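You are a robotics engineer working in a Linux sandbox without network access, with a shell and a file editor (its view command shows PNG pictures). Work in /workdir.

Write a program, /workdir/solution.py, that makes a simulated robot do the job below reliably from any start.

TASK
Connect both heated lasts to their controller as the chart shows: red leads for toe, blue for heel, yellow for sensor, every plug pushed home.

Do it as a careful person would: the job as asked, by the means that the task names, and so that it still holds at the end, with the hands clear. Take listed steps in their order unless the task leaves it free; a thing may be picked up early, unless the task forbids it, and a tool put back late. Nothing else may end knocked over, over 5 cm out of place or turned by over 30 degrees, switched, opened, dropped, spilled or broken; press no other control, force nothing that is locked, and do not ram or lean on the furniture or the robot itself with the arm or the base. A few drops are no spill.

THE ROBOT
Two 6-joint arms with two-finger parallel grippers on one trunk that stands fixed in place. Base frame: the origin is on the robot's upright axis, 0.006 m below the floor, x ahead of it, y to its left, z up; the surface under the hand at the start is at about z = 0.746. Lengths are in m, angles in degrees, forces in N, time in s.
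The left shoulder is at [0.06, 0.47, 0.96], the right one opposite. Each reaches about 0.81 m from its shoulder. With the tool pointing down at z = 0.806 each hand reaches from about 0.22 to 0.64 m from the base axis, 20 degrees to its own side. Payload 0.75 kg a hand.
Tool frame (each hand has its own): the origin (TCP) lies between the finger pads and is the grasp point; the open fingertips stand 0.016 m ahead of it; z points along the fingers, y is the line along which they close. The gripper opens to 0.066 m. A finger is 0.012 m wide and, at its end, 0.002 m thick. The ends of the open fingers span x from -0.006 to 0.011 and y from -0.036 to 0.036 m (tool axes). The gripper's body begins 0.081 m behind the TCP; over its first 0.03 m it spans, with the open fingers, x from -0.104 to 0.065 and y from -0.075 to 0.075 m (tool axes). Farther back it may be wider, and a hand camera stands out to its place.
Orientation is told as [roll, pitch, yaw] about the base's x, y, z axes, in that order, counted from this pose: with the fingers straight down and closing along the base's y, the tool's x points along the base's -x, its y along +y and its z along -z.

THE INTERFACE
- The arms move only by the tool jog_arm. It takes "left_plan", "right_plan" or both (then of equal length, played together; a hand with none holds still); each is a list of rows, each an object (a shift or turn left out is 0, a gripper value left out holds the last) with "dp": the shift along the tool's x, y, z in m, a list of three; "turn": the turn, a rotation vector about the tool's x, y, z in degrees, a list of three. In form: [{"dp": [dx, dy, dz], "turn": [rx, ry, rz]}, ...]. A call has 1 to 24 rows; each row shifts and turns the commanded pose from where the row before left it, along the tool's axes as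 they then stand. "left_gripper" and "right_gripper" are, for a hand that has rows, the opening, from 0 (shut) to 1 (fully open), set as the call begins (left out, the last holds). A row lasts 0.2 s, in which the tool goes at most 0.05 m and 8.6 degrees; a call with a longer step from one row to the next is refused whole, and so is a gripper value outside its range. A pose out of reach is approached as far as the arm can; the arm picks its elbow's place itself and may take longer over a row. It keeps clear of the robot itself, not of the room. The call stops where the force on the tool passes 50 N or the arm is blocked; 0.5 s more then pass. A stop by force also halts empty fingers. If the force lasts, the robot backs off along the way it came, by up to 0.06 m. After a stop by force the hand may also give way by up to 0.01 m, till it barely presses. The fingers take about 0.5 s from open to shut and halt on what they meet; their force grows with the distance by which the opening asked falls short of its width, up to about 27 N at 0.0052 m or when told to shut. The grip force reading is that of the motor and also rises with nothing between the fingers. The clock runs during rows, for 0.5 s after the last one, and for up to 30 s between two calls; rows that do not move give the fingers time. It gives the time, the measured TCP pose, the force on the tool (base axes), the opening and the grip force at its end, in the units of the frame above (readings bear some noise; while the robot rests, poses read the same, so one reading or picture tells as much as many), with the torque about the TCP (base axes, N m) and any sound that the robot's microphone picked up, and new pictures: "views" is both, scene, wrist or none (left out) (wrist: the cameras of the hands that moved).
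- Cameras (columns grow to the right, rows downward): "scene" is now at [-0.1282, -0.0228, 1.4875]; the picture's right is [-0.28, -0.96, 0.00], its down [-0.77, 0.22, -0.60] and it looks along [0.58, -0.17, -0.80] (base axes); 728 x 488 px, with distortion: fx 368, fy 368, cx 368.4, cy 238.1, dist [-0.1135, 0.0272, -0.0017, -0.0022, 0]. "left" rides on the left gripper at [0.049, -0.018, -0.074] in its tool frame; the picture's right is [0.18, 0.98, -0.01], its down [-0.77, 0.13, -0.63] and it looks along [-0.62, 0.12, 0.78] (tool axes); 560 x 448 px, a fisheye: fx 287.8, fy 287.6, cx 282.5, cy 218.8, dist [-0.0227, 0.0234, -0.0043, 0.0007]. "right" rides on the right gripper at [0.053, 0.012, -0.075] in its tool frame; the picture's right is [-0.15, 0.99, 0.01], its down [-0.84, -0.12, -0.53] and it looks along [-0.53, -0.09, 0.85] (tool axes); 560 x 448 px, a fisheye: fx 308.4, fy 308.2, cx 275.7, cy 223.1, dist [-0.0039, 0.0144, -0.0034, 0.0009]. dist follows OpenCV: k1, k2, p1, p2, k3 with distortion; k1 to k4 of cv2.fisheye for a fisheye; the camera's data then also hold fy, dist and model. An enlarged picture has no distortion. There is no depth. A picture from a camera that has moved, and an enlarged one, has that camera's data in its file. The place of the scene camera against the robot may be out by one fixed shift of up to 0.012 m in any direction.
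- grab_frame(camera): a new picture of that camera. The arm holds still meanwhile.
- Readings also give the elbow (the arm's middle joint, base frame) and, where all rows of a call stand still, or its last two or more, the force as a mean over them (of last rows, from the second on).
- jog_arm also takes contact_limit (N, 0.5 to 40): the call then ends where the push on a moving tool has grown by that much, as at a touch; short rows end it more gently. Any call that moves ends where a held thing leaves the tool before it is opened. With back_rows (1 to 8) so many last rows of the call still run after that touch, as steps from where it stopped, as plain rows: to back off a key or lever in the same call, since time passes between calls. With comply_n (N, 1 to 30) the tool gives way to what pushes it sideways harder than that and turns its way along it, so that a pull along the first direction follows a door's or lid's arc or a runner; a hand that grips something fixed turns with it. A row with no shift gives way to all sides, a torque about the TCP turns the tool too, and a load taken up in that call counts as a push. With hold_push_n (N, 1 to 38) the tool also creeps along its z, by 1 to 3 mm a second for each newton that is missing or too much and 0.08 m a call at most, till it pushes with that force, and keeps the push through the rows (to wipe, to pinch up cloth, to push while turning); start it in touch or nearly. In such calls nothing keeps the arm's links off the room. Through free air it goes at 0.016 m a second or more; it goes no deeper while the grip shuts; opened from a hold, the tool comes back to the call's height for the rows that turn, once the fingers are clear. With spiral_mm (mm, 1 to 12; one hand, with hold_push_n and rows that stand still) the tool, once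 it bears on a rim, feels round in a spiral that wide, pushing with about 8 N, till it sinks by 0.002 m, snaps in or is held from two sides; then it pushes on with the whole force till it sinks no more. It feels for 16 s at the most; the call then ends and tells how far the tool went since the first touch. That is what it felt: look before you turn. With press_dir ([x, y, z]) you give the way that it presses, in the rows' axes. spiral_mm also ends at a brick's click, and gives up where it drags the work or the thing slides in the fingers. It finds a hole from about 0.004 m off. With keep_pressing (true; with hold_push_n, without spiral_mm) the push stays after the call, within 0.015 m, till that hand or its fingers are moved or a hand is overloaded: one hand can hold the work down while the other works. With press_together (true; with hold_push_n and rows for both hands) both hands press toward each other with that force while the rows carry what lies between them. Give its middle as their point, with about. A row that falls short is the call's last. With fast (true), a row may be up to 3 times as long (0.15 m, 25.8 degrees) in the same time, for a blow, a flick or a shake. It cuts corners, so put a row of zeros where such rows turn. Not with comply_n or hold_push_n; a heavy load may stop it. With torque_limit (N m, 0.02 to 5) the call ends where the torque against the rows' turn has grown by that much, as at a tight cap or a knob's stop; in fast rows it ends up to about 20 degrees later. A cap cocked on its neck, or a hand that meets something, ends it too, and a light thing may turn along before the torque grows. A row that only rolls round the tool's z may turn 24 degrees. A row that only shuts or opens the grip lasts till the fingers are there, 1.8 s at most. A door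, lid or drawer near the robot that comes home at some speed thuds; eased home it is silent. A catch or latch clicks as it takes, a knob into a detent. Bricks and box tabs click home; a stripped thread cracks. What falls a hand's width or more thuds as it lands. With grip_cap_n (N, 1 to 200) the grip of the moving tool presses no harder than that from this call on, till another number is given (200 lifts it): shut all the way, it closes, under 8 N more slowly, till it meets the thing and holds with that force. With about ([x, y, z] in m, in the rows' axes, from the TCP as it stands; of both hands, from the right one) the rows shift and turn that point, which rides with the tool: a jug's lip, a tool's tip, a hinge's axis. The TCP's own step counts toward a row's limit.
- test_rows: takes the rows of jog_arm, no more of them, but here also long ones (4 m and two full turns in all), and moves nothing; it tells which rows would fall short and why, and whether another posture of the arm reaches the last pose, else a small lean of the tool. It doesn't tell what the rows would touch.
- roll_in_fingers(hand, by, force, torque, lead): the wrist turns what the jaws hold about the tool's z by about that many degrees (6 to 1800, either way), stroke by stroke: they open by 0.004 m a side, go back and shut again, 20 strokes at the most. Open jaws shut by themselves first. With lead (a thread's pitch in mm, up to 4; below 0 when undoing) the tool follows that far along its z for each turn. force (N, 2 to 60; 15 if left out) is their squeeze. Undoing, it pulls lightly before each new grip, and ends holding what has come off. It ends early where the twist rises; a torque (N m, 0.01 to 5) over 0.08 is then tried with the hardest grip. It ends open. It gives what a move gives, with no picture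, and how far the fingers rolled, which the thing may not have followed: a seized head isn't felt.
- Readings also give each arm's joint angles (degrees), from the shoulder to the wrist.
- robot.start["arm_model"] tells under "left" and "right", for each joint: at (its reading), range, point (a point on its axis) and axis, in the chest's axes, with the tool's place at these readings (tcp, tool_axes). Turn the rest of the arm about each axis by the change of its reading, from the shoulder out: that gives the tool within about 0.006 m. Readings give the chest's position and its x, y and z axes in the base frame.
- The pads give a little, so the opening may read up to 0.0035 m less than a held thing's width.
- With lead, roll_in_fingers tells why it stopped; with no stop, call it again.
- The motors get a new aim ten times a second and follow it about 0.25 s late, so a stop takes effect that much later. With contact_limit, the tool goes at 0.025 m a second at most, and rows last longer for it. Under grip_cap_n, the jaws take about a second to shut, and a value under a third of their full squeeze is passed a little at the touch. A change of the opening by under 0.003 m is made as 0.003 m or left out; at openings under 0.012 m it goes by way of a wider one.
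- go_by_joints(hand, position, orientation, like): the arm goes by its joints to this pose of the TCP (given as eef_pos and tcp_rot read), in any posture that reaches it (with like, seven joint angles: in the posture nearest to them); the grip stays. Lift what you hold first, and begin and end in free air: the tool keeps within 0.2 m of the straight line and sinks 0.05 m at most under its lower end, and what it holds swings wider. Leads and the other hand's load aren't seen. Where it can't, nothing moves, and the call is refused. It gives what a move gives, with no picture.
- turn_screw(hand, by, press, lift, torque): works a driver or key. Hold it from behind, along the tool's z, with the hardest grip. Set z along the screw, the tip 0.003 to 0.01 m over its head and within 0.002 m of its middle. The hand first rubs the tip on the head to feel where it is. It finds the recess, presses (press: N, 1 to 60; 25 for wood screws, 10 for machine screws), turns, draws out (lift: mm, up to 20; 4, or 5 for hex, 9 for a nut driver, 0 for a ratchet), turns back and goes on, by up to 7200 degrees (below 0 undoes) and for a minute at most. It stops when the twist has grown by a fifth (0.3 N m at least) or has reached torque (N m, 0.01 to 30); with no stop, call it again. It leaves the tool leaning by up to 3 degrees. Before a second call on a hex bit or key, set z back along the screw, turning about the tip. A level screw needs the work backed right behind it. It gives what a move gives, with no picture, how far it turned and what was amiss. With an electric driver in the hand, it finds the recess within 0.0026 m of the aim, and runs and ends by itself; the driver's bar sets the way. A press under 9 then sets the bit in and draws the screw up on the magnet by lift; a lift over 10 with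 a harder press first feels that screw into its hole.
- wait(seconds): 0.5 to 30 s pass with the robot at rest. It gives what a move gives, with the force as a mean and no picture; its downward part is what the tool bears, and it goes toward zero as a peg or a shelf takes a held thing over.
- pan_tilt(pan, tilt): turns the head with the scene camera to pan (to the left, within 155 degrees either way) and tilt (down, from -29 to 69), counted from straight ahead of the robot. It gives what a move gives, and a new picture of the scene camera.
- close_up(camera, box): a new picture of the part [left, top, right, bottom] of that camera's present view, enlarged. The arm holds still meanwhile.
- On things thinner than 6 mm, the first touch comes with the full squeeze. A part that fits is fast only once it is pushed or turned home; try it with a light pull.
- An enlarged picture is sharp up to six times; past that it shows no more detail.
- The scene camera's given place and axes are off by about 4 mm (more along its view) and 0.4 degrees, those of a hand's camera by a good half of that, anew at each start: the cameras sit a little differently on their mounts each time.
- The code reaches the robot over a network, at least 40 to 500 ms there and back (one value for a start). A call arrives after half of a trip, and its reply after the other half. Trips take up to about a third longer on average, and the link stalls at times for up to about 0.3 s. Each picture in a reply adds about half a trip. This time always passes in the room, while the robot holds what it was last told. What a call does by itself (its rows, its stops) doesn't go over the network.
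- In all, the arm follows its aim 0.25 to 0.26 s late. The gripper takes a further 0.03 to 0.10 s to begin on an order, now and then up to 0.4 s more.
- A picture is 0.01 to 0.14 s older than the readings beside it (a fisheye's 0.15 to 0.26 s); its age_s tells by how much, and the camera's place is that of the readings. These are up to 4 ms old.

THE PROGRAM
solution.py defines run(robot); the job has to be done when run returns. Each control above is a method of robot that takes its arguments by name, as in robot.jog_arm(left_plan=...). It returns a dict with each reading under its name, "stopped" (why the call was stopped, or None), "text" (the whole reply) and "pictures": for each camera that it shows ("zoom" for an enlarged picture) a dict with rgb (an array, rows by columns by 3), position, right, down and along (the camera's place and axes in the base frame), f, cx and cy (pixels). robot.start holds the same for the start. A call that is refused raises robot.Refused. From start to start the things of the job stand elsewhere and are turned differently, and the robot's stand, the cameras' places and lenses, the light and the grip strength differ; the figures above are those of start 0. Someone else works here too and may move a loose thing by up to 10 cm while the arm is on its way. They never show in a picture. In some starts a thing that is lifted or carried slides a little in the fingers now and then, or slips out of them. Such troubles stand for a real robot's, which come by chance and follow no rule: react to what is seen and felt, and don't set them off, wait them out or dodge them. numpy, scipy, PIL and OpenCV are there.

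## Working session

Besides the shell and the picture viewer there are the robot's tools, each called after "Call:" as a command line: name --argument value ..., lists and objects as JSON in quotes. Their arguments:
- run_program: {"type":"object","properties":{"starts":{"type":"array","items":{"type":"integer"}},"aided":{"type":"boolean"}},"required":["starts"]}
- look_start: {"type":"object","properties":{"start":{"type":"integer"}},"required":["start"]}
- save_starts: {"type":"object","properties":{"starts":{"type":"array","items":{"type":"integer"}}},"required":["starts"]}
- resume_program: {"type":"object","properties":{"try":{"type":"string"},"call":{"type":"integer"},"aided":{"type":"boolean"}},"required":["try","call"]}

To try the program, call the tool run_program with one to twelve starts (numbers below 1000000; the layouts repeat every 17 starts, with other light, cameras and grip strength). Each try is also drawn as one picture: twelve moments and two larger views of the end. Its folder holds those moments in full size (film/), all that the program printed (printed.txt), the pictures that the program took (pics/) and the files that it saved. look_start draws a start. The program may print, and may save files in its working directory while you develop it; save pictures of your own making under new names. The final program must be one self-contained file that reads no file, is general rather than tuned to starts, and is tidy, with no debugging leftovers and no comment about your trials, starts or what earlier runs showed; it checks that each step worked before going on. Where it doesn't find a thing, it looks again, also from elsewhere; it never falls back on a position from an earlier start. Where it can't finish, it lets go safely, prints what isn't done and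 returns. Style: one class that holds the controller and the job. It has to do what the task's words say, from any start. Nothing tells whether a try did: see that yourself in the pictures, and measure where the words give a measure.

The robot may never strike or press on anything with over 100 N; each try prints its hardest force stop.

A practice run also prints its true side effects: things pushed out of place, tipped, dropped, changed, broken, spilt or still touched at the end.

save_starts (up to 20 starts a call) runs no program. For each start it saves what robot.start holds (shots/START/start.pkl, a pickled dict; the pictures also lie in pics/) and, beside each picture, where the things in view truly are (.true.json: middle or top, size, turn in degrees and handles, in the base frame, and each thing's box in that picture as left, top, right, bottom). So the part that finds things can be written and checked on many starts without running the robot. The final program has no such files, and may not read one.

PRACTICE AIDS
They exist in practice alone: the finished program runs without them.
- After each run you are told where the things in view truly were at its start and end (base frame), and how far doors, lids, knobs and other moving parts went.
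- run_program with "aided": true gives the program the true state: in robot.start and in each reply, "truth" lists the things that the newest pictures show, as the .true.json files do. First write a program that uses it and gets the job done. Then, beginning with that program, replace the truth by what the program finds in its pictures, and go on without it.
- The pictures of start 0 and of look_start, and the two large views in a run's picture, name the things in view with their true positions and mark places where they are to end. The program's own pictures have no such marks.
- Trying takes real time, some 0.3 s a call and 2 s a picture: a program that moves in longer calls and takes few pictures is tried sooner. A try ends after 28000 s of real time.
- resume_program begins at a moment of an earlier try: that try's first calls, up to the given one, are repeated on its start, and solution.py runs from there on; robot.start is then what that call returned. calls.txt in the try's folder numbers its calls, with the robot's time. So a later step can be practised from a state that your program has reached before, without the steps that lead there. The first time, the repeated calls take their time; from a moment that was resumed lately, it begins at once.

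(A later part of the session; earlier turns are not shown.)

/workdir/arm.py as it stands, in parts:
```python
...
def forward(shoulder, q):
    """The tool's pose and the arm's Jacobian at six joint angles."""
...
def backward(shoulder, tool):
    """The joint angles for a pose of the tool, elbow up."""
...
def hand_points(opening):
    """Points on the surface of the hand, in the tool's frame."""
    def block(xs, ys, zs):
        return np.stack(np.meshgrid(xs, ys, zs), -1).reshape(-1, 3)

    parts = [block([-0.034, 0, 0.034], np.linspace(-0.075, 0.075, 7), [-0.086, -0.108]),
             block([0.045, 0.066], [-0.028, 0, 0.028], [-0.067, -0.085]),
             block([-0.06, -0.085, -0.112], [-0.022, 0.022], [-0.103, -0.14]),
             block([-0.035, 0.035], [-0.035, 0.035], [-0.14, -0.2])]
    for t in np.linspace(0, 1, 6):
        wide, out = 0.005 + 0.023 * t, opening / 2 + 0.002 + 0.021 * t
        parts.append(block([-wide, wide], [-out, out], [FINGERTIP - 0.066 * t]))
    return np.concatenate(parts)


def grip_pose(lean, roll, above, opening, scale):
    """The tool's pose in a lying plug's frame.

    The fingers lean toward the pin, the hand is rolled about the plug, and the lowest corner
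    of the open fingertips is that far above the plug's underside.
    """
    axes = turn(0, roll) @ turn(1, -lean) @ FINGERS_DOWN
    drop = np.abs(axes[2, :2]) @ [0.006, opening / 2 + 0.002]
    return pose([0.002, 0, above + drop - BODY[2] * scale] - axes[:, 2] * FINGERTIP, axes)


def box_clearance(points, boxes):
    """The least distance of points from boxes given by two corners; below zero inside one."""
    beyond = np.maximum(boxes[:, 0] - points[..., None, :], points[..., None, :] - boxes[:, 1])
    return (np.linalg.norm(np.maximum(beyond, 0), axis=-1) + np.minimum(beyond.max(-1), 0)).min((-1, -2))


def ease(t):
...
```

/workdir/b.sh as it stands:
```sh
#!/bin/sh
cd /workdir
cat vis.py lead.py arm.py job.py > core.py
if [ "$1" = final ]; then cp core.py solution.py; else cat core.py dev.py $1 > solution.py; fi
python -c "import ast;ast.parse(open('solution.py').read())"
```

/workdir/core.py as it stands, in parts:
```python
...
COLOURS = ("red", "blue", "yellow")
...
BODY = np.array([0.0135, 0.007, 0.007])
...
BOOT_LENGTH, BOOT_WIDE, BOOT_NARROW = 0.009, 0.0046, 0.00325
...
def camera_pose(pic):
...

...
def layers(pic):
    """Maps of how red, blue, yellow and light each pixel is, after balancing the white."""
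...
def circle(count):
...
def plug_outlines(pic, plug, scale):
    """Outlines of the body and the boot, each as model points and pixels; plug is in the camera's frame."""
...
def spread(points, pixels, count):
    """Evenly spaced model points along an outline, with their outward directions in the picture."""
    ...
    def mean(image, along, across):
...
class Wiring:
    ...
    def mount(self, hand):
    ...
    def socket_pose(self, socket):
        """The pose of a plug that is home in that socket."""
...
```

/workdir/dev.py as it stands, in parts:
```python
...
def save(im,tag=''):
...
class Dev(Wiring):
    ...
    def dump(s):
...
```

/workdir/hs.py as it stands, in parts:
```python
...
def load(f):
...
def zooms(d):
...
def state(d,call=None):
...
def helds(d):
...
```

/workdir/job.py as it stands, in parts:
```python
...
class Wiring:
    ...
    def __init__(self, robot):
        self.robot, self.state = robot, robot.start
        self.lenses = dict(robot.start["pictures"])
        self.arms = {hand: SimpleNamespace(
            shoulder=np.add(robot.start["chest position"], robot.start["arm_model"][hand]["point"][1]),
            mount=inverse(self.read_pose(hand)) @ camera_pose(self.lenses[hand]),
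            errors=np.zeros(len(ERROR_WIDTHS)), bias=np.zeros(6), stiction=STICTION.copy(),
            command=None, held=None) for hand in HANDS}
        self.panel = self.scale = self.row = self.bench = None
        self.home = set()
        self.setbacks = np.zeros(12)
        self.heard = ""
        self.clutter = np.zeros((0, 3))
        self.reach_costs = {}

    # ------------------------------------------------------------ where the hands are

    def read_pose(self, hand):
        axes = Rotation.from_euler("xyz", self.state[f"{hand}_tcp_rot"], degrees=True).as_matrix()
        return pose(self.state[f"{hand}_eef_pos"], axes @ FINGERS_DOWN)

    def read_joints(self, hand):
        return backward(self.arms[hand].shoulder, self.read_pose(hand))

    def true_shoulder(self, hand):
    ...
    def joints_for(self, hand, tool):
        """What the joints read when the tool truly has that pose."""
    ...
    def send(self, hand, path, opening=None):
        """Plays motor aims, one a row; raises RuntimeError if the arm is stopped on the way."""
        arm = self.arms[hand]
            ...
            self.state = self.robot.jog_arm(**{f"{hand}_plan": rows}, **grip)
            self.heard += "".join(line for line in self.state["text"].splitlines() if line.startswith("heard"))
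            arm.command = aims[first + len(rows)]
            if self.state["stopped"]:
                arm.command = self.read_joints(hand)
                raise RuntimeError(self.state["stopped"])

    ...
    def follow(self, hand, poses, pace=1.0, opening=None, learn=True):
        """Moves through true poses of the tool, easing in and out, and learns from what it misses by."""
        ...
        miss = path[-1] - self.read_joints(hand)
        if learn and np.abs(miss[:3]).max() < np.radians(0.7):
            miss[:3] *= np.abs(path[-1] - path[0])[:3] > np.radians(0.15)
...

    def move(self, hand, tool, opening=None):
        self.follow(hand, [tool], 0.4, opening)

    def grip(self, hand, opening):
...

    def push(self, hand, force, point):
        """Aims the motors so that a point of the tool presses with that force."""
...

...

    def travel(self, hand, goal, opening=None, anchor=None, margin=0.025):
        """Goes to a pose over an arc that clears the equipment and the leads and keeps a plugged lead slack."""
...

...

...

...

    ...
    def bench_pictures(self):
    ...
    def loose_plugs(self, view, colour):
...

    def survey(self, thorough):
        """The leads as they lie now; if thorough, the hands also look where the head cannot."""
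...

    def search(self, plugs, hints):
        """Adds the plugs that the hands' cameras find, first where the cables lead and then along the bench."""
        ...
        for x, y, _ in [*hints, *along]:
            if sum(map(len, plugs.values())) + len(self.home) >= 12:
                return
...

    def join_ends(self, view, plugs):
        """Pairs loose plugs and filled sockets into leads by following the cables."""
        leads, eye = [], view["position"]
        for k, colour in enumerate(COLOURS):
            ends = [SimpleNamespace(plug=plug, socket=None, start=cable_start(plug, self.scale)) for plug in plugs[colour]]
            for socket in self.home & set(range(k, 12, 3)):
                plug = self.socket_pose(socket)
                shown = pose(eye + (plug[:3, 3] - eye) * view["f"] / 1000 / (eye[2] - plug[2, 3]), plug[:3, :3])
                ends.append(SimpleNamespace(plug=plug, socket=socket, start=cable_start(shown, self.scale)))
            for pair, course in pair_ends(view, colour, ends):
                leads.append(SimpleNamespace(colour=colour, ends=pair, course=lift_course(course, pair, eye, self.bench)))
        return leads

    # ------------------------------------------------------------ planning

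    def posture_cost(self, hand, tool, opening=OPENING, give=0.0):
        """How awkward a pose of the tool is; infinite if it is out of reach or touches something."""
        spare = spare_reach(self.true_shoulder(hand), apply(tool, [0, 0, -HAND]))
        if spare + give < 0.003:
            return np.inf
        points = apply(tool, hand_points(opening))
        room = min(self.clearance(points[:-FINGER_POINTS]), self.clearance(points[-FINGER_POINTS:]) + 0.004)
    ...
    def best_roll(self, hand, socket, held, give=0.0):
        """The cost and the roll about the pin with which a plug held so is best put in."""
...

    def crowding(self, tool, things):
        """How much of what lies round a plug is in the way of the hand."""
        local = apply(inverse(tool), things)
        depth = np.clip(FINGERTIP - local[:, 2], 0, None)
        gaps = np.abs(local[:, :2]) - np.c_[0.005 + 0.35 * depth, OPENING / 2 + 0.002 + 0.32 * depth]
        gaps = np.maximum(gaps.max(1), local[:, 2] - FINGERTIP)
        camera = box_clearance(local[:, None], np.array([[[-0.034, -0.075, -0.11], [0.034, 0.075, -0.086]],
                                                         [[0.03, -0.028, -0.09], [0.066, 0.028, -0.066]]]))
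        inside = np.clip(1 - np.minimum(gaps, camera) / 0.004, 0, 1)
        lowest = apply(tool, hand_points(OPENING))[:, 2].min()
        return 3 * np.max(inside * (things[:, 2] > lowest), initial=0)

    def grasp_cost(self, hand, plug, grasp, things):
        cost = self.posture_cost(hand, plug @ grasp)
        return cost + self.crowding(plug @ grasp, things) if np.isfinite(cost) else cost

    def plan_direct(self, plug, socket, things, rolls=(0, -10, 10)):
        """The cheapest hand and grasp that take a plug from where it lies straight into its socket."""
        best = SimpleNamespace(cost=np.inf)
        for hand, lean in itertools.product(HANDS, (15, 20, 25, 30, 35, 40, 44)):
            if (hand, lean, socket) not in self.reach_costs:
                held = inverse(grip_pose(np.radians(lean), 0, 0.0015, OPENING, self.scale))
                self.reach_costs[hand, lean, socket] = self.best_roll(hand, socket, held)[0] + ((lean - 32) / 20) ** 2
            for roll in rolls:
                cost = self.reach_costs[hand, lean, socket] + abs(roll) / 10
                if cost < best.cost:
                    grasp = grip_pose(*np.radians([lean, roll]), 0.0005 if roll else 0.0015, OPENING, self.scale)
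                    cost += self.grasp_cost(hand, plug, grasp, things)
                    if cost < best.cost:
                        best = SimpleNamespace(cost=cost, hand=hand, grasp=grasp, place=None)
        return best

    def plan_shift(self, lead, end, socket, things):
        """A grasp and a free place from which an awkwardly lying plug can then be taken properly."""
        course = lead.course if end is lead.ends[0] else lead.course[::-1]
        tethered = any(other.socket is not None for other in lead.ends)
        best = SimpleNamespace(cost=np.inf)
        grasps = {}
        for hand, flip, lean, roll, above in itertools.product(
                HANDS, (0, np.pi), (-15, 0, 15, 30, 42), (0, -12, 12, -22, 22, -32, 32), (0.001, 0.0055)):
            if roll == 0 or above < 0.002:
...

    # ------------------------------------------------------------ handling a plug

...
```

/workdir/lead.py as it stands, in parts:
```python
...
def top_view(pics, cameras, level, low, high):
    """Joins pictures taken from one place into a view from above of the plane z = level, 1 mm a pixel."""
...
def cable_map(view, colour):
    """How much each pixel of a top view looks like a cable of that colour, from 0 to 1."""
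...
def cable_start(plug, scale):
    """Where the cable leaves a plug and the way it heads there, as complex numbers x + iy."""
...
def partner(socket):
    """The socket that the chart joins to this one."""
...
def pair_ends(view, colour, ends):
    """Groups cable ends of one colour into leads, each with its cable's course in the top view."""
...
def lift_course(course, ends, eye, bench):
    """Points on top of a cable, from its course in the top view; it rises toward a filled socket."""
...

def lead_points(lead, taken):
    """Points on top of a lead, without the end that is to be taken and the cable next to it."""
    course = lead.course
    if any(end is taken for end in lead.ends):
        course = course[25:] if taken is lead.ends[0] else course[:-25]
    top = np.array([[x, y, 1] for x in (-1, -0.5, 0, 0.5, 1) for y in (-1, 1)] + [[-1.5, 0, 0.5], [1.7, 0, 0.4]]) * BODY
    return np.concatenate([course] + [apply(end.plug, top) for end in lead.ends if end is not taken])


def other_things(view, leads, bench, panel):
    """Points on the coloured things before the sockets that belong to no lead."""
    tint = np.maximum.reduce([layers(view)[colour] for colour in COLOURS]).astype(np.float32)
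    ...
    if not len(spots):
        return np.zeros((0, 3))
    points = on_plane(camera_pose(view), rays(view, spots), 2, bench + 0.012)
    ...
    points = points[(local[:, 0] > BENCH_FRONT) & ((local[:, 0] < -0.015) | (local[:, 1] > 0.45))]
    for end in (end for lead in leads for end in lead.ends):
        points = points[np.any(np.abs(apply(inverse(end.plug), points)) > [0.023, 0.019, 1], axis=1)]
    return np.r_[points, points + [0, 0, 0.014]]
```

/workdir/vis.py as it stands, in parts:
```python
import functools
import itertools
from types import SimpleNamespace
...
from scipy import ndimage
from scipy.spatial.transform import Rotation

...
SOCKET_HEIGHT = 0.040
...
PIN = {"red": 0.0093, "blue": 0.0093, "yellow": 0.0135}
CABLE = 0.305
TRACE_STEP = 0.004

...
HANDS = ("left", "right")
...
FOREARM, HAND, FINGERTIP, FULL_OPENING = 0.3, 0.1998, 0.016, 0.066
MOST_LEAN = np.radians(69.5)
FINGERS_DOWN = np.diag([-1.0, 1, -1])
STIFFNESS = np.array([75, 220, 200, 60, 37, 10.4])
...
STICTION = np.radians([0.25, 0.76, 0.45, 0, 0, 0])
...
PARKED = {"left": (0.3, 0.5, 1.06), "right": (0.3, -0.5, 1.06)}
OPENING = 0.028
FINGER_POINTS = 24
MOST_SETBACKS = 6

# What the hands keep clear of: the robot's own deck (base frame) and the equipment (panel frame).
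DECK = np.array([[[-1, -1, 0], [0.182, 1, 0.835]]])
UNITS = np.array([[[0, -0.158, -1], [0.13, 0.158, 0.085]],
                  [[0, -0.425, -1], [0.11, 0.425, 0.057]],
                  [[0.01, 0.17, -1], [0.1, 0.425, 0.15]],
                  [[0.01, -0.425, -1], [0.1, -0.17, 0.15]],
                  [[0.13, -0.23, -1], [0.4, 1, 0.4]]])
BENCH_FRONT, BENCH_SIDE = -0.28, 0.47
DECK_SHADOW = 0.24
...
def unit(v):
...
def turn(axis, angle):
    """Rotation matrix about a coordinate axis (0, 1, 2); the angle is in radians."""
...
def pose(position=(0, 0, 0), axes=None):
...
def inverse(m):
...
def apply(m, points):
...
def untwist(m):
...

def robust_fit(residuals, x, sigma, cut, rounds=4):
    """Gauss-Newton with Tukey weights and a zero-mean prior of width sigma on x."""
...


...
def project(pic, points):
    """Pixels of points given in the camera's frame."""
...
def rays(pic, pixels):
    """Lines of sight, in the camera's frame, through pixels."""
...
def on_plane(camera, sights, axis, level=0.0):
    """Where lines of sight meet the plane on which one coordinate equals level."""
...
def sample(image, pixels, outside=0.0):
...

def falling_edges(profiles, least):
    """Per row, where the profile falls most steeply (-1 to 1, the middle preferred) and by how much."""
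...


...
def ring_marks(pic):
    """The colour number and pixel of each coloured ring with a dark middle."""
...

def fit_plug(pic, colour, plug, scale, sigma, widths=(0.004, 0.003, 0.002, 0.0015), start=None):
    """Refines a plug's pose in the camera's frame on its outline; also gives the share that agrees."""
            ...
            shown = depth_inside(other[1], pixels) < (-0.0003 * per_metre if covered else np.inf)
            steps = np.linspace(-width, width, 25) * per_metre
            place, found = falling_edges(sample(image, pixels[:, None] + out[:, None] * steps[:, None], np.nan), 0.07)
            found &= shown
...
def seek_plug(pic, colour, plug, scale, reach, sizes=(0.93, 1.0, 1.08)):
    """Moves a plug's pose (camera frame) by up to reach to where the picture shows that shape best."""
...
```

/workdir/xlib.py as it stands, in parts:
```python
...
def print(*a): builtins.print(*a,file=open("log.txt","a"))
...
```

```bash
cd /workdir && python - <<'E'
s=open('vis.py').read()
s=s.replace('''def fit_plug(pic, colour, plug, scale, sigma, widths=(0.004, 0.003, 0.002, 0.0015), start=None):''','''def fit_plug(pic, colour, plug, scale, sigma, widths=(0.004, 0.003, 0.002, 0.0015), start=None, hidden=None):''')
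s=s.replace('''            steps = np.linspace(-width, width, 25) * per_metre
            place, found = falling_edges(sample(image''','''            if hidden is not None and part is body:
                shown &= sample(hidden, pixels) < 0.5
            steps = np.linspace(-width, width, 25) * per_metre
            place, found = falling_edges(sample(image''')
s=s.replace('''def falling_edges(''','''def mask(pic, shapes, margin):
    """A picture that is 1 within a margin of some convex shapes, each given by its pixels."""
    image = np.zeros(pic["rgb"].shape[:2], np.float32)
    for pixels in shapes:
        cv2.fillConvexPoly(image, cv2.convexHull(np.clip(pixels, -5000, 5000).astype(np.int32)), 1)
    return cv2.dilate(image, np.ones((2 * margin + 1,) * 2))


def falling_edges(''')
open('vis.py','w').write(s)
s=open('arm.py').read()
s=s.replace('''def grip_pose(''','''def near_finger(pic, mount, opening):
    """The corners, in a hand camera's picture, of the finger that hides one side of a held plug."""
    side = np.sign(mount[1, 3])
    corners = [[x, side * (opening / 2 + y + out), z] for x, y, z in FINGER_EDGE for out in (0, 0.02)]
    return project(pic, apply(inverse(mount), corners))


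def grip_pose(''')
open('arm.py','w').write(s)
s=open('vis.py').read()
s=s.replace('''MOST_LEAN =''','''FINGER_EDGE = ((0.011, 0.0007, 0.01), (-0.003, 0.0028, -0.037))
MOST_LEAN =''')
open('vis.py','w').write(s)
E
./b.sh; cat > an13.py <<'E'
from hs import *
np.set_printoptions(precision=1,suppress=True,linewidth=200)
import time
def fit(r,p,usemask):
    M=r.w.mount(r.h);sc=r.w.scale
    hid=mask(p,[near_finger(p,M,.014*sc)],8) if usemask else None
    before=inverse(M)@r.held;best,most=None,0
    for pitch in np.radians([0,-10,10]):
        g=seek_plug(p,r.c,before@pose(axes=turn(1,pitch)),sc,.012)
        g=M@g;g[1,3]=0;g=inverse(M)@g
        f,sh=fit_plug(p,r.c,g,sc,[0.005, 0.0005, 0.005, 0.01, 0.1, 0.01],hidden=hid)
        if sh>most+.02: best,most=f,sh
        if most>.8:break
    return M@best,most
R=[]
for d in sorted(glob.glob('runs/016*')):
    for r in helds(d):
        if r.n>2: continue
        p=load(r.f);H,sh=fit(r,p,True)
        tip=apply(inverse(r.held)@H,[.024,0,0])
        R.append((d,r.h,r.call,r.n,sh,untwist(inverse(r.held)@H),tip,r.c))
pickle.dump(R,open('v/h.pkl','wb'))
for d in sorted(set(r[0] for r in R)):
  for h in HANDS:
    X=np.array([r[5] for r in R if r[:2]==(d,h)])*[1e3,1e3,1e3,57.3,57.3,57.3];S=[r[4] for r in R if r[:2]==(d,h)]
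    T=np.array([R[i][6]-R[i-1][6] for i in range(len(R)) if R[i][:2]==(d,h) and R[i][3]==2])*1e3
    print(d[-6:],h[0],X.mean(0),X.std(0),'sh %.2f %.2f'%(min(S),np.mean(S)),'dtip',np.abs(T).max(0))
E
time python an13.py
```

```text
start0 l [-0.3 -0.3 -0.3 -0.2  0.4  0.8] [0.3 0.1 0.2 0.1 0.1 0.1] sh 0.83 0.85 dtip [0.2 0.1 0.2]
start0 r [-0.9  0.6  1.   0.1  0.8 -0.1] [0.3 0.1 1.  0.1 0.6 0.2] sh 0.82 0.87 dtip [0.1 0.3 0.1]
start1 l [-2.5 -0.3 -2.3 -0.4  1.8  0.3] [1.1 0.1 0.5 0.3 0.5 0.4] sh 0.74 0.86 dtip [0.2 0.2 0.4]
start1 r [-0.5  0.3  0.1  0.4 -0.4 -0.3] [0.7 0.1 0.8 0.2 1.5 0.2] sh 0.80 0.86 dtip [0.4 0.2 0.2]
start2 l [-1.3 -0.2 -0.3 -0.2  1.   0.6] [0.8 0.1 0.8 0.2 0.6 0.3] sh 0.82 0.87 dtip [0.3 0.2 0.1]
start2 r [-1.1  0.9  0.3  0.2  0.5 -0.2] [1.1 0.1 1.1 0.1 0.5 0.3] sh 0.81 0.88 dtip [0.3 0.4 1.2]
start3 l [-2.5  0.1 -0.9 -0.2  0.8  0.1] [0.6 0.1 0.7 0.1 0.4 0.3] sh 0.83 0.89 dtip [0.1 0.2 0.2]
start3 r [-1.2  0.1 -0.4  0.1  0.8 -0.4] [1.  0.1 0.3 0.2 0.7 0.2] sh 0.74 0.87 dtip [0.3 0.1 0.2]
start4 l [-0.4 -0.2  0.3 -0.1  0.4  0.2] [0.6 0.1 1.  0.1 1.2 0.3] sh 0.79 0.85 dtip [0.1 0.1 0.1]
start4 r [-0.9 -0.1  0.7  0.2 -0.  -0.3] [0.9 0.1 0.6 0.3 0.5 0.3] sh 0.82 0.87 dtip [0.5 0.2 0.2]
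start5 l [-0.9 -0.7 -0.8 -0.3  2.9  0.1] [0.9 0.3 3.4 0.3 3.6 0.4] sh 0.55 0.81 dtip [1.1 0.6 6.6]
start5 r [-0.4  0.3  0.1  0.2 -0.5  0. ] [0.5 0.1 1.  0.2 2.1 0.5] sh 0.80 0.87 dtip [0.2 0.2 0.3]
real	0m8.431s
user	0m7.647s
sys	0m0.764s
```

```bash
cd /workdir && cat > an14.py <<'E'
from hs import *
np.set_printoptions(precision=1,suppress=True,linewidth=200)
ims=[]
for d in sorted(glob.glob('runs/016*'))[1:]:
    w=state(d,9999);Z=zooms(d);pics=[load(Z[k]) for k in sorted(Z)[-3:]];out=[];row=[]
    for so in range(12):
        P=w.socket_pose(so)
        p=min(pics,key=lambda p:abs(project(p,apply(inverse(camera_pose(p)),P[:3,3]))[0]-p['rgb'].shape[1]/2))
        g=inverse(camera_pose(p))@P
        r=[fit_plug(p,COLOURS[so%3],g@pose([-b,0,0],turn(0,a)),w.scale,[.004,.0007,.0005,.3,.01,.01],(.004,.003,.003)) for b in (0,.004,.008) for a in (-.4,0,.4)]
        f,sh=max(r,key=lambda r:r[1]);out.append('%.1f/%.2f'%((inverse(g)@f)[0,3]*1e3,sh))
        u,v=project(p,g[:3,3]).astype(int);im=cv2.resize(cv2.getRectSubPix(p['rgb'],(40,70),(int(u),int(v))),None,fx=3,fy=3,interpolation=cv2.INTER_CUBIC)
        for pts,pix in plug_outlines(p,f,w.scale):
            for x in project(p,apply(f,spread(pts,pix,30)[0])): cv2.circle(im,tuple(int(t) for t in np.round((x-[u,v]+[20,35])*3-.5)),0,(0,255,0),-1)
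        row.append(im)
    print(d[-6:],' '.join(out),round(p['f']));ims.append(np.hstack(row))
Image.fromarray(np.vstack(ims)).save('v/m.png')
E
time python an14.py
```

```text
start1 -0.8/0.41 -0.9/0.40 -1.3/0.42 -0.2/0.44 -0.1/0.45 -0.7/0.32 -0.6/0.38 -1.0/0.44 -0.5/0.40 -0.3/0.48 -1.2/0.45 -0.7/0.38 976
start2 -1.3/0.49 -1.5/0.55 -1.6/0.40 -1.0/0.47 -1.5/0.55 -1.1/0.42 -0.9/0.49 -0.4/0.55 -0.8/0.47 -1.2/0.48 -0.3/0.48 -1.2/0.40 962
start3 -3.5/0.31 0.0/0.00 -3.1/0.53 -1.0/0.41 -0.7/0.45 -2.2/0.45 -1.0/0.40 -0.3/0.45 -1.0/0.44 -2.2/0.34 -0.5/0.48 -1.0/0.28 957
start4 -0.5/0.37 -0.3/0.34 -0.7/0.31 -1.6/0.29 -1.7/0.40 -1.6/0.37 -6.4/0.33 -1.5/0.41 -0.7/0.40 -1.6/0.40 -0.7/0.45 -0.4/0.22 957
start5 -2.8/0.35 -2.1/0.46 -1.2/0.41 -0.5/0.36 -0.3/0.46 -0.8/0.39 -0.6/0.43 -0.7/0.40 -1.0/0.43 -1.2/0.44 -0.8/0.42 -1.3/0.36 961
real	0m4.230s
user	0m4.316s
sys	0m0.088s
```

View /workdir/v/m.png

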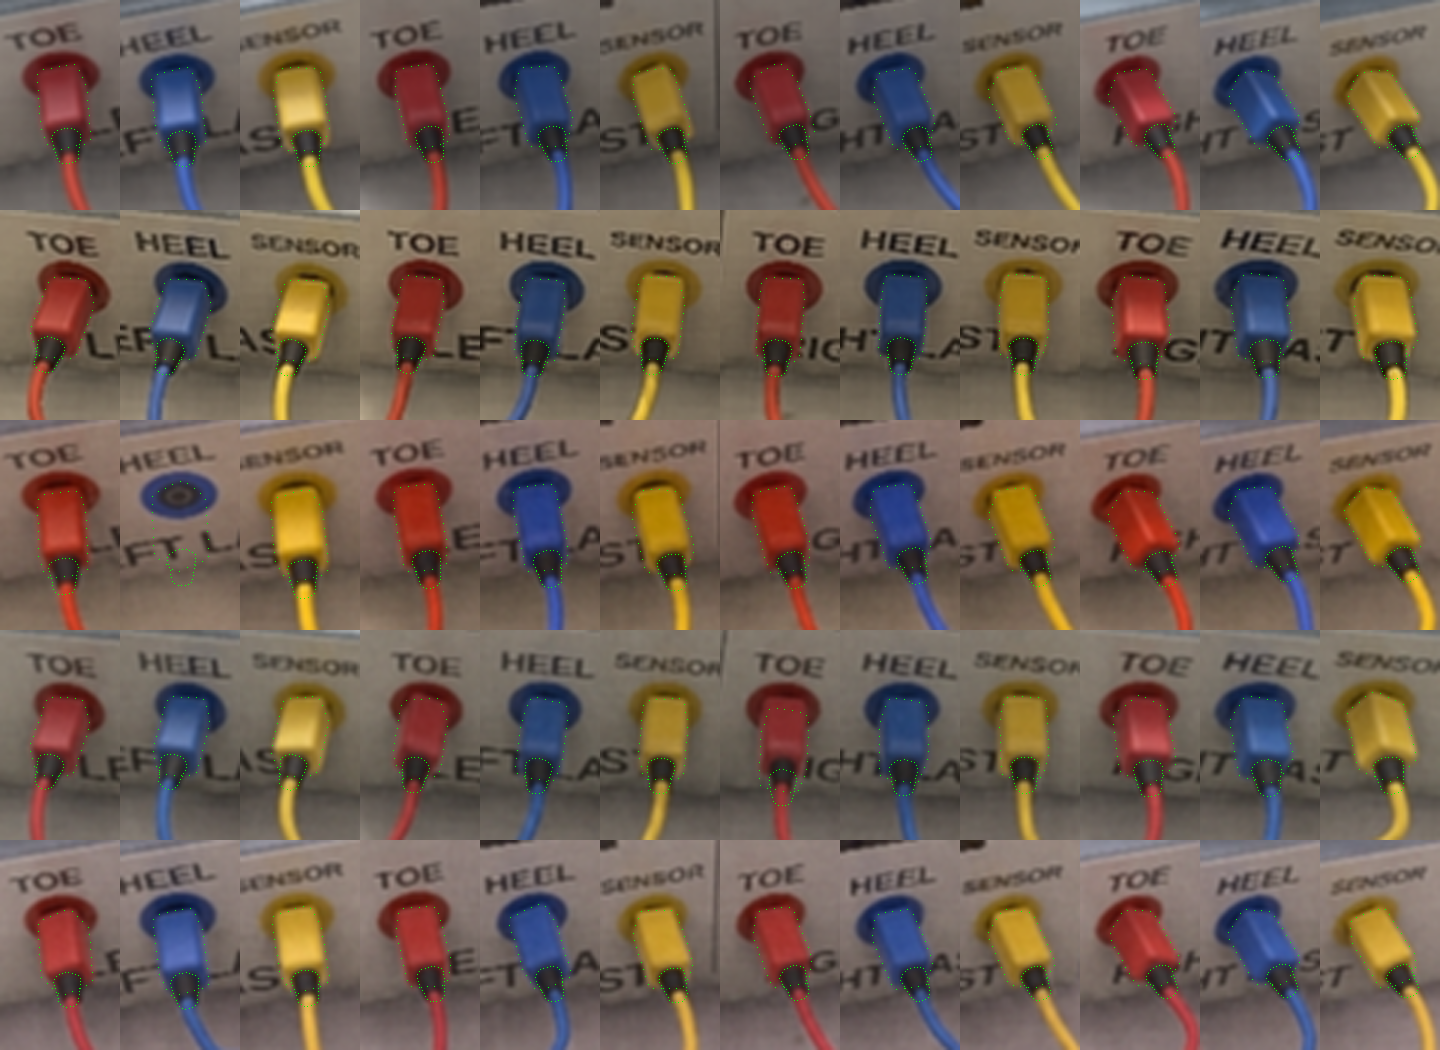

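```bash
cd /workdir && cat > an14.py <<'E'
from hs import *
np.set_printoptions(precision=2,suppress=True,linewidth=200)
def standoff(pic, colour, plug, scale):
    xs=np.arange(-0.045,0.0,0.00025)
    pts=np.stack(np.meshgrid(xs,[-0.001,0,0.001],[0]),-1)[:,:,0]
    px=project(pic,apply(plug,pts))
    prof=sample(np.maximum(layers(pic)[colour],0)*layers(pic)['light'],px).mean(0)
    tint=sample(layers(pic)[colour],px).mean(0)
    sm=ndimage.gaussian_filter1d(prof,12,order=2,mode='nearest')
    k=np.argmax(sm[20:-50])+20
    return -xs[k]-(BODY[0]+BOOT_LENGTH)*scale, tint[k+30:k+70].min(), prof[k]/prof[k+30:k+70].mean()
for d in ['runs/015_start25']+sorted(glob.glob('runs/016*'))[1:]:
    w=state(d,9999);Z=zooms(d);pics=[load(Z[k]) for k in sorted(Z)[-3:]];out=[]
    for so in range(12):
        P=w.socket_pose(so)
        p=min(pics,key=lambda p:abs(project(p,apply(inverse(camera_pose(p)),P[:3,3]))[0]-p['rgb'].shape[1]/2))
        out.append(standoff(p,COLOURS[so%3],inverse(camera_pose(p))@P,w.scale))
    out=np.array(out);print(d[-6:],np.round(out[:,0]*1e3,1),np.sort(out[:,1])[:2],np.sort(out[:,2])[-2:])
E
time python an14.py
```

```text
tart25 [-5.1 -5.6 -8.3 -5.8 -9.1 -5.8 -5.1 -8.3 -7.8 -5.3 -5.1 -8.8] [0.33 0.36] [0.02 0.03]
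start1 [-6.6 -5.1 -4.8 -6.8 -6.3 -6.6 -7.3 -6.3 -6.3 -6.8 -4.8 -5.3] [0.33 0.39] [0.03 0.04]
start2 [-8.1 -3.6 -4.6 -8.8 -4.3 -8.8 -9.1 -5.8 -5.6 -9.1 -4.8 -4.8] [0.25 0.27] [0.03 0.04]
start3 [-5.3 -8.8 -4.5 -6.8 -7.  -5.8 -7.3 -7.3 -7.  -5.  -6.8 -5.3] [-0.05  0.43] [0.04 0.05]
start4 [-6.9 -6.2 -6.2 -6.7 -7.9 -7.9 -5.2 -8.2 -6.4 -5.4 -5.2 -5.9] [0.29 0.29] [0.04 0.06]
start5 [-5.4 -5.4 -7.2 -6.9 -7.9 -7.4 -7.2 -7.9 -7.4 -5.9 -5.4 -6.9] [0.47 0.49] [0.04 0.04]
real	0m0.763s
user	0m0.918s
sys	0m0.044s
```

```bash
cd /workdir && python - <<'E'
s=open('an14.py').read()
a=s.index('def standoff');b=s.index('for d in')
s=s[:a]+'''def standoff(pic, colour, plug, scale):
    out = np.arange(-0.024, 0.016, 0.00025)
    line = np.outer(out + (BODY[0] + BOOT_LENGTH) * scale, [-1, 0, 0]) + [0, 0, 0.0025]
    pixels = project(pic, apply(plug, line))
    tint = sample(layers(pic)[colour], pixels)
    rise = ndimage.gaussian_filter1d(tint * sample(layers(pic)["light"], pixels), 4, order=1)
    return out[np.argmax(rise * (out > -0.005))], np.median(tint[out<-.012]),0
'''+s[b:]
open('an14.py','w').write(s)
E
python an14.py
```

```text
tart25 [1.  1.  1.3 1.3 1.5 1.  1.5 2.  2.  1.  1.5 1.5] [0.48 0.48] [0. 0.]
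start1 [1.3 2.  2.  1.  0.8 0.8 0.3 1.  0.3 1.  1.5 1. ] [0.36 0.43] [0. 0.]
start2 [2.  3.3 2.  1.5 2.3 1.5 1.8 1.  1.  1.8 1.5 1.5] [0.38 0.43] [0. 0.]
start3 [3.3 0.  2.3 0.8 1.  1.8 0.5 0.5 0.5 2.3 0.8 1. ] [-0.02  0.45] [0. 0.]
start4 [0.8 0.8 1.  1.5 2.5 1.  2.  1.8 1.  1.8 1.8 0.5] [0.39 0.42] [0. 0.]
start5 [3.3 2.5 1.5 1.3 0.5 1.  0.8 0.3 1.  0.8 1.8 1. ] [0.48 0.49] [0. 0.]
```

```bash
cd /workdir && cp job.py v/job_v1.py && python - <<'E'
def sub(f,a,b,n=1):
    s=open(f).read();assert s.count(a)>=1,(f,a);open(f,'w').write(s.replace(a,b) if n==0 else s.replace(a,b,n))
def between(f,a,b,new):
    s=open(f).read();i=s.index(a);j=s.index(b,i) if b else len(s);open(f,'w').write(s[:i]+new+s[j:])
open('ed.py','w').write('''def sub(f,a,b,n=1):
    s=open(f).read();assert s.count(a)>=1,(f,a);open(f,'w').write(s.replace(a,b) if n==0 else s.replace(a,b,n))
def between(f,a,b,new):
    s=open(f).read();i=s.index(a);j=s.index(b,i) if b else len(s);open(f,'w').write(s[:i]+new+s[j:])
''')
sub('vis.py','import functools\n','import collections\nimport contextlib\nimport functools\n')
sub('vis.py','''OPENING = 0.028
FINGER_POINTS = 24
MOST_SETBACKS = 6
''','''MOST_LAG = np.radians(6.9)
OPENING = 0.026
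FINGER_POINTS = 36
MOST_ATTEMPTS = 12
''')
sub('arm.py','parts.append(block([-wide, wide], [-out, out]','parts.append(block([-wide, 0, wide], [-out, out]')
open('vis.py','a').write('''

def standoff(pic, colour, plug, scale):
    """How far a plug stands back along its axis from that pose (camera frame); None if there is no plug."""
    back = np.arange(-0.024, 0.016, 0.00025)
    line = np.outer(back + (BODY[0] + BOOT_LENGTH) * scale, [-1, 0, 0]) + [0, 0, CABLE_RADIUS]
    pixels = project(pic, apply(plug, line))
    tint = sample(layers(pic)[colour], pixels)
    rise = ndimage.gaussian_filter1d(tint * sample(layers(pic)["light"], pixels), 4, order=1)
    return back[np.argmax(rise * (back > -0.005))] if np.median(tint[back < -0.012]) > 0.15 else None
''')
sub('vis.py','CABLE = 0.305\n','CABLE, CABLE_RADIUS = 0.305, 0.0023\n')
sub('vis.py','''def robust_fit(''','''def level(m):
    """A pose with its heading kept and its tilt taken out."""
    return pose(m[:3, 3], turn(2, np.arctan2(m[1, 0], m[0, 0])))


def robust_fit(''')
for f in ('vis.py','lead.py','job.py'):
    import re
    s=open(f).read()
    s=s.replace('def level(m)','def levelled(m)')
    open(f,'w').write(s)

between('lead.py','def lead_points(','def other_things','''def lead_points(lead, taken):
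    """Points on top of a lead, each with the cost of touching it, but for the end that is to be taken."""
    course = lead.course
    if any(end is taken for end in lead.ends):
        course = course[25:] if taken is lead.ends[0] else course[:-25]
    top = np.array([[x, y, 1] for x in (-1, -0.5, 0, 0.5, 1) for y in (-1, 1)] + [[-1.5, 0, 0.5], [1.7, 0, 0.4]]) * BODY
    plugs = [apply(end.plug, top) for end in lead.ends if end is not taken and end.seen]
    return np.concatenate([np.insert(course, 3, 1.5, 1)] + [np.insert(points, 3, 3, 1) for points in plugs])


''')
sub('lead.py','''    """Points on the coloured things before the sockets that belong to no lead."""''','''    """Points on the coloured things that belong to no lead, each with the cost of touching it."""''')
sub('lead.py','return np.zeros((0, 3))','return np.zeros((0, 4))')
sub('lead.py','for end in (end for lead in leads for end in lead.ends):','for end in (end for lead in leads for end in lead.ends if end.seen):')
sub('lead.py','return np.r_[points, points + [0, 0, 0.014]]','return np.insert(np.r_[points, points + [0, 0, 0.014]], 3, 4.5, 1)')

J='job.py'
between(J,'        self.home = set()','    # ------------------------------------------------------------ where','''        self.filled = {}
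        self.home = set()
        self.rolls = {}
        self.sounds = collections.Counter()
        self.attempts = collections.Counter()
        self.clutter = np.zeros((0, 4))
        self.reach_costs = {}

''')
sub(J,'''            self.heard += "".join(line for line in self.state["text"].splitlines() if line.startswith("heard"))
''','''            for line in self.state["text"].splitlines():
                if line.startswith("heard"):
                    self.sounds.update({sound: line.count(sound) for sound in ("snap", "pop")})
''')
sub(J,'''                arm.command = self.read_joints(hand)
''','''                arm.command = self.aim(hand, self.read_joints(hand), 0)
''')
between(J,'        if learn and np.abs(miss','    def move(','''        if learn and np.abs(miss[:3]).max() < np.radians(1.2):
            miss = np.clip(miss, -0.008, 0.008)
            miss[:3] *= np.abs(path[-1] - path[0])[:3] > np.radians(0.15)
            arm.bias += (0.35 if pace < 0.5 else 0.15) * miss
            if pace < 0.5:
                arm.stiction = np.clip(arm.stiction + 0.05 * miss * ways[-1], 0.75 * STICTION, 1.35 * STICTION)

''')
sub(J,'''    def move(self, hand, tool, opening=None):
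        self.follow(hand, [tool], 0.4, opening)
''','''    def move(self, hand, tool, learn=True):
        self.follow(hand, [tool], 0.4, learn=learn)
''')
between(J,'    def push(self','    def travel(','''    def push(self, hand, force, point, axes):
        """Aims the motors so that a point of the tool presses with that force while the tool keeps these axes."""
        q, shoulder = self.read_joints(hand), self.true_shoulder(hand)
        tool = pose(apply(self.tool(hand), point) + 0.003 * unit(force) - axes @ point, axes)
        ahead = self.joints_for(hand, tool)
        lag = forward(shoulder, backward(shoulder, tool))[1].T @ np.r_[force, np.cross(axes @ point, force)] / STIFFNESS
        aim = self.aim(hand, ahead, np.clip((ahead - q) / np.radians(0.1), -1, 1))
        lag *= min((MOST_LAG - (aim - q)[0] * np.sign(lag[0])) / abs(lag[0]), 1)
        self.send(hand, np.linspace(self.arms[hand].command, aim + lag, 4)[1:])

    def clearance(self, points):
        """The least distance of points from the equipment, the plugs in it and the robot's deck."""
        plugs = [PLUGGED + [0, self.row[socket], 0] for socket in self.filled]
        return np.minimum(box_clearance(apply(inverse(self.panel), points), np.array([*UNITS, *plugs])),
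                          box_clearance(points, DECK))

''')
sub('vis.py','BENCH_FRONT, BENCH_SIDE','PLUGGED = np.array([[-0.042, -0.006, -0.006], [0, 0.006, 0.006]])\nBENCH_FRONT, BENCH_SIDE')

between(J,'    def survey(self','    def search(','''    def check_sockets(self, pics):
        """Sees which sockets hold a plug, and which plug has come loose if one was heard to."""
        empty = set()
        for pic in pics:
            for k, pixel in ring_marks(pic):
                spot = on_plane(inverse(self.panel) @ camera_pose(pic), rays(pic, pixel), 0)[0]
                empty |= {n for n in range(k, 12, 3) if np.hypot(spot[1] - self.row[n], spot[2]) < 0.004}
        before, self.filled = self.filled, {}
        for socket in set(self.rolls) - empty:
            views = [(pic, inverse(camera_pose(pic)) @ self.socket_pose(socket)) for pic in pics]
            pic, plug = min(views, key=lambda v: abs(project(v[0], v[1][:3, 3])[0] - v[0]["rgb"].shape[1] / 2))
            out = standoff(pic, COLOURS[socket % 3], plug, self.scale)
            if out is not None:
                self.filled[socket] = out
        moved = sorted(self.home, key=lambda socket: before[socket] - self.filled.get(socket, 1))
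        self.home = set(moved[self.sounds.pop("pop", 0):]) & set(self.filled)
        self.reach_costs = {}

    def survey(self, thorough):
        """The leads as they lie now; if thorough, the hands also look where the head cannot."""
        pics = self.bench_pictures()
        self.check_sockets(pics)
        view = top_view(pics, [camera_pose(pic) for pic in pics], self.bench + BODY[2] * self.scale,
                        (0.14, -0.68), (0.72, 0.62))
        plugs = {colour: self.loose_plugs(view, colour) for colour in COLOURS}
        leads = self.join_ends(view, plugs)
        if thorough:
            self.search(plugs, [lead.course[-1] for lead in leads if not lead.ends[1].seen])
            leads = self.join_ends(view, plugs)
        self.clutter = other_things(view, leads, self.bench, self.panel)
        return leads

''')
sub(J,'len(self.home) >= 12','len(self.filled) >= 12')
between(J,'    def join_ends(','    # ------------------------------------------------------------ planning','''    def join_ends(self, view, plugs):
        """Pairs loose plugs and filled sockets into leads by following the cables; a hidden end is guessed."""
        leads, eye = [], view["position"]
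        for k, colour in enumerate(COLOURS):
            ends = [SimpleNamespace(plug=plug, socket=None, seen=True, start=cable_start(plug, self.scale))
                    for plug in plugs[colour]]
            for socket in set(self.filled) & set(range(k, 12, 3)):
                plug = self.socket_pose(socket)
                shown = pose(eye + (plug[:3, 3] - eye) * view["f"] / 1000 / (eye[2] - plug[2, 3]), plug[:3, :3])
                ends.append(SimpleNamespace(plug=plug, socket=socket, seen=True, start=cable_start(shown, self.scale)))
            for pair, trace in pair_ends(view, colour, ends):
                course = lift_course(trace, pair, eye, self.bench)
                shown = sample(cable_map(view, colour), project(view, apply(inverse(camera_pose(view)), course)))
                if len(pair) == 1:
                    guess = pose(course[-1], turn(2, np.angle(trace[-1] - trace[-8]))) @ pose([0.022, 0, 0.0025])
                    pair.append(SimpleNamespace(plug=guess, socket=None, seen=False))
                leads.append(SimpleNamespace(colour=colour, ends=pair, course=course,
                                             shown=ndimage.uniform_filter1d(shown, 5) > 0.6))
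        return leads

''')
between(J,'    def crowding(','    # ------------------------------------------------------------ handling','''    def crowding(self, tool, things):
        """The cost of what the hand would touch or, worse, catch between its fingers."""
        things = things[things[:, 2] > apply(tool, hand_points(OPENING))[:, 2].min()]
        local = apply(inverse(tool), things[:, :3])
        depth = np.clip(FINGERTIP - local[:, 2], 0, None)
        aside = np.maximum(np.abs(local[:, 0]) - 0.006 - 0.3 * depth, local[:, 2] - FINGERTIP)
        beyond = np.abs(local[:, 1]) - OPENING / 2
        touched = np.minimum(np.maximum(aside, beyond - 0.002 - 0.32 * depth), box_clearance(local[:, None], PALM))
        costs = np.maximum(things[:, 3] * ease(1 - touched / 0.004), 7 * ease(1 - np.maximum(aside, beyond) / 0.004))
        return np.max(costs, initial=0)

    def grasp_cost(self, hand, tool, things):
        cost = self.posture_cost(hand, tool)
        if np.isfinite(cost):
            cost = max(cost, self.posture_cost(hand, pose(0.03 * way_up(tool)) @ tool)) + self.crowding(tool, things)
        return cost

    def plan_direct(self, plug, socket, things, ways=((0, 0.0015), (-10, 0.0005), (10, 0.0005), (0, 0.0055))):
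        """The cheapest hand and grasp that take a plug from where it lies straight into its socket."""
        best = SimpleNamespace(cost=np.inf)
        for hand, lean in itertools.product(HANDS, (15, 20, 25, 30, 35, 40, 44)):
            if (hand, lean, socket) not in self.reach_costs:
                held = inverse(grip_pose(np.radians(lean), 0, 0.0015, self.scale))
                self.reach_costs[hand, lean, socket] = self.best_roll(hand, socket, held)[0] + ((lean - 32) / 20) ** 2
            for roll, above in ways:
                cost = self.reach_costs[hand, lean, socket] + abs(roll) / 10 + 1.2 * (above > 0.002)
                if cost < best.cost:
                    grasp = grip_pose(*np.radians([lean, roll]), above, self.scale)
                    cost += self.grasp_cost(hand, plug @ grasp, things)
                    if cost < best.cost:
                        best = SimpleNamespace(cost=cost, hand=hand, handle=plug, grasp=grasp)
        return best

    def any_grasps(self, handle, things, rolls, heights):
        """Per hand and way round, the cheapest grasp of a plug or cable, and that grasp unrolled."""
        grasps = {}
        for hand, flip, lean, roll, above in itertools.product(HANDS, (0, np.pi), (-15, 0, 15, 30, 42), rolls, heights):
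            cost = (roll / 25) ** 2 + 60 * above + flip / 6 + abs(lean - 15) / 80
            least = grasps.get((hand, flip), (np.inf,))[0]
            if cost < least and (roll == 0 or above < 0.002):
                grasp, unrolled = (pose(axes=turn(2, flip)) @ grip_pose(*np.radians([lean, r]), above, self.scale)
                                   for r in (roll, 0))
                cost += self.grasp_cost(hand, handle @ grasp, things)
                if cost < least:
                    grasps[hand, flip] = (cost, hand, grasp, unrolled)
        return list(grasps.values())

    def free_spots(self, near, things):
        """Places on the bench round a point, each with the cost of what lies there."""
        middle = apply(inverse(self.panel), near)[1]
        for x, y in itertools.product((-0.09, -0.125, -0.16, -0.2), middle + np.arange(-0.24, 0.25, 0.04)):
            spot = apply(self.panel, [x, y, (BODY[2] - SOCKET_HEIGHT) * self.scale])
            if abs(y) < BENCH_SIDE - 0.06:
                gaps = np.linalg.norm(things[:, :2] - spot[:2], axis=1)
                yield spot, np.max(things[:, 3] * (2 - gaps / 0.02), initial=0) + 4 * np.linalg.norm(spot - near)

    def plan_transfer(self, handle, grasps, places, best):
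        """The cheapest of these grasps and places, unless the best plan so far is cheaper."""
        for (first, hand, grasp, unrolled), (second, place) in itertools.product(grasps, places):
            if first + second < best.cost:
                swing = self.joints_for(hand, place @ unrolled) - self.joints_for(hand, handle @ grasp)
                cost = first + second + self.posture_cost(hand, place @ unrolled) + 0.3 * swing[5] ** 2
                if cost < best.cost:
                    best = SimpleNamespace(cost=cost, hand=hand, handle=handle, grasp=grasp, place=place)
        return best

    def plan_shift(self, plug, course, socket, things):
        """A grasp and a free place from which an awkwardly lying plug can then be taken properly."""
        places = []
        for (spot, cost), veer in itertools.product(self.free_spots(plug[:3, 3], things), (0, -0.8, 0.8)):
            outward, span = spot - course[len(course) // 2], np.linalg.norm(spot - course[-1])
            place = pose(spot, turn(2, np.arctan2(outward[1], outward[0]) + veer))
            if partner(socket) not in self.filled or span < CABLE - 0.03:
                cost += 1.5 + 0.5 * abs(veer) + 10 * max(0.17 - span, 0)
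                places.append((cost + self.plan_direct(place, socket, things, [(0, 0.0015)]).cost, place))
        grasps = self.any_grasps(plug, things, (0, -12, 12, -22, 22, -32, 32), (0.001, 0.0055))
        return self.plan_transfer(plug, grasps, places, SimpleNamespace(cost=np.inf))

    def plan_drag(self, plug, course, shown, socket, things):
        """A grasp of the cable and a place to pull it to, for a plug that cannot be taken where it lies."""
        best = SimpleNamespace(cost=np.inf)
        things = things[distance.cdist(things[:, :3], course).min(1) > 1e-6]
        flat = np.flatnonzero(shown & (course[:, 2] < self.bench + 0.007))
        for n in flat[(flat >= 5) & (flat < len(course) - 12)][:36:5]:
            ahead, tail = course[n - 3] - course[n + 3], np.linalg.norm(plug[:3, 3] - course[n])
            handle = pose([*course[n, :2], self.bench + BODY[2] * self.scale], turn(2, np.arctan2(ahead[1], ahead[0])))
            grasps, places = self.any_grasps(handle, things, [0], [-0.001]), []
            for spot, cost in self.free_spots(course[n], things) if grasps else ():
                trail = plug[:3, 3] - spot
                slack = (len(course) - n) * TRACE_STEP - np.linalg.norm(spot - course[-1])
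                if np.linalg.norm(trail) > tail + 0.035 and (partner(socket) not in self.filled or slack > 0.025):
                    place = pose(spot, turn(2, np.arctan2(trail[1], trail[0])))
                    x, y, _ = apply(inverse(self.panel) @ place, [tail, 0, 0])
                    cost += 2.5 + 8 * tail + 15 * abs(x + 0.13) + 8 * max(abs(y - self.row[socket]) - 0.08, 0)
                    if cost < best.cost:
                        then = self.plan_direct(place @ pose([tail, 0, 0]), socket, things, [(0, 0.0015)])
                        places.append((cost + min(then.cost, 4) / 2, place))
            best = self.plan_transfer(handle, grasps, places, best)
        return best

    def plan_press(self, socket):
        """A grasp of a plug that is in its socket but not home."""
        plug = self.socket_pose(socket) @ pose([-self.filled.pop(socket), 0, 0], turn(0, self.rolls[socket]))
        plans = []
        for hand, lean in itertools.product(HANDS, (20, 25, 30, 35, 40, 44)):
            grasp = grip_pose(np.radians(lean), 0, 0.0015, self.scale)
            cost = self.posture_cost(hand, plug @ grasp, give=0.003) + ((lean - 32) / 20) ** 2
            plans.append(SimpleNamespace(cost=cost + np.linalg.norm(plug[:3, 3] - self.arms[hand].shoulder), hand=hand,
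                                         handle=plug, grasp=grasp, kind="press", socket=socket))
        return min(plans, key=lambda plan: plan.cost)

    def sockets_for(self, lead, leads):
        """Each loose end of a lead with the socket that the chart gives it."""
        def left_of(item):
            return apply(inverse(self.panel), item)[..., 1].mean()

        loose = sorted((end for end in lead.ends if end.socket is None), key=lambda end: -left_of(end.plug[:3, 3]))
        filled = [end.socket for end in lead.ends if end.socket is not None]
        if filled:
            return [(end, partner(filled[0])) for end in loose if partner(filled[0]) not in self.filled]
        k = COLOURS.index(lead.colour)
        free = [(n, n + 3) for n in (k, k + 6) if not {n, n + 3} & set(self.filled)]
        others = [left_of(other.course) for other in leads if other.colour == lead.colour and other is not lead]
        return list(zip(loose, free[0 if left_of(lead.course) > np.mean(others or [0]) else -1])) if free else []

    def choose(self, leads):
        """The next step: finish a begun lead, else begin the one nearest the sockets that lies free."""
        for socket in set(self.filled) - self.home:
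            if self.attempts[socket] < MOST_ATTEMPTS:
                return self.plan_press(socket)
        loose = [(end, apply(inverse(self.panel), end.plug[:3, 3]))
                 for lead in leads for end in lead.ends if end.socket is None and end.seen]
        options = []
        for lead in leads:
            begun = any(end.socket is not None for end in lead.ends)
            nearest = max(apply(inverse(self.panel), end.plug[:3, 3])[0] for end in lead.ends)
            for end, socket in self.sockets_for(lead, leads):
                covers = any(other is not end and x > -0.07 and abs(y - self.row[socket]) < 0.07 for other, (x, y, _) in loose)
                delay = 0.7 * self.attempts[socket] + 14 * covers
                delay += -8 if begun else -20 * nearest + 0.7 * (3 <= socket < 9) + 4 * (not lead.ends[1].seen)
                if self.attempts[socket] < MOST_ATTEMPTS:
                    options.append((delay, lead, end, socket))
        best, least = None, np.inf
        for delay, lead, end, socket in sorted(options, key=lambda option: option[0]):
            things = np.concatenate([self.clutter] + [lead_points(other, end) for other in leads])
            order = slice(None, None, 1 if end is lead.ends[0] else -1)
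            course, shown = lead.course[order], lead.shown[order]
            planners = (("direct", 0, lambda: self.plan_direct(end.plug, socket, things)),
                        ("shift", 2.5, lambda: self.plan_shift(end.plug, course, socket, things)),
                        ("drag", 4, lambda: self.plan_drag(end.plug, course, shown, socket, things)))
            for kind, floor, planner in planners if end.seen else planners[2:]:
                handicap = delay + 3 * self.attempts[socket, kind]
                if handicap + floor < least:
                    step = planner()
                    if handicap + step.cost < least:
                        step.kind, step.socket = kind, socket
                        best, least = step, handicap + step.cost
        return best

''')
sub('vis.py','MOST_LEAN =','PALM = np.array([[[-0.034, -0.075, -0.11], [0.034, 0.075, -0.086]], [[0.03, -0.028, -0.09], [0.066, 0.028, -0.066]]])\nMOST_LEAN =')
sub('vis.py','from scipy.spatial.transform','from scipy.spatial import distance\nfrom scipy.spatial.transform')
sub('arm.py','def grip_pose(lean, roll, above, opening, scale):','def grip_pose(lean, roll, above, scale):')
sub('arm.py','[0.006, opening / 2 + 0.002]','[0.006, OPENING / 2 + 0.002]')
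sub('arm.py','''def box_clearance(''','''def way_up(tool):
    """The most nearly upright direction that runs between the fingers."""
    return unit([0, 0, 1] - tool[2, 1] * tool[:3, 1])


def box_clearance(''')
E
grep -n "distance" vis.py lead.py job.py arm.py | grep -v '"""' | cut -c1-120
```

```text
vis.py:10:from scipy.spatial import distance
vis.py:429:    distance = np.linalg.norm(plug[:3, 3])
vis.py:430:    shrink = min(1.0, 1200 * distance / pic["f"])
vis.py:431:    per_metre = shrink * pic["f"] / distance
vis.py:454:            best = (score.flat[k], pose(sight * distance / size, plug[:3, :3]))
lead.py:144:    for end, distance in zip(ends, (along, along[::-1])):
lead.py:146:            rise = np.maximum(rise, (SOCKET_HEIGHT - 0.002) * ease(1 - distance / 0.14))
job.py:432:        things = things[distance.cdist(things[:, :3], course).min(1) > 1e-6]
job.py:590:        self.follow(hand, [pose(distance * away) @ tool for distance in (0.02, 0.04, 0.06)], 0.4)
```

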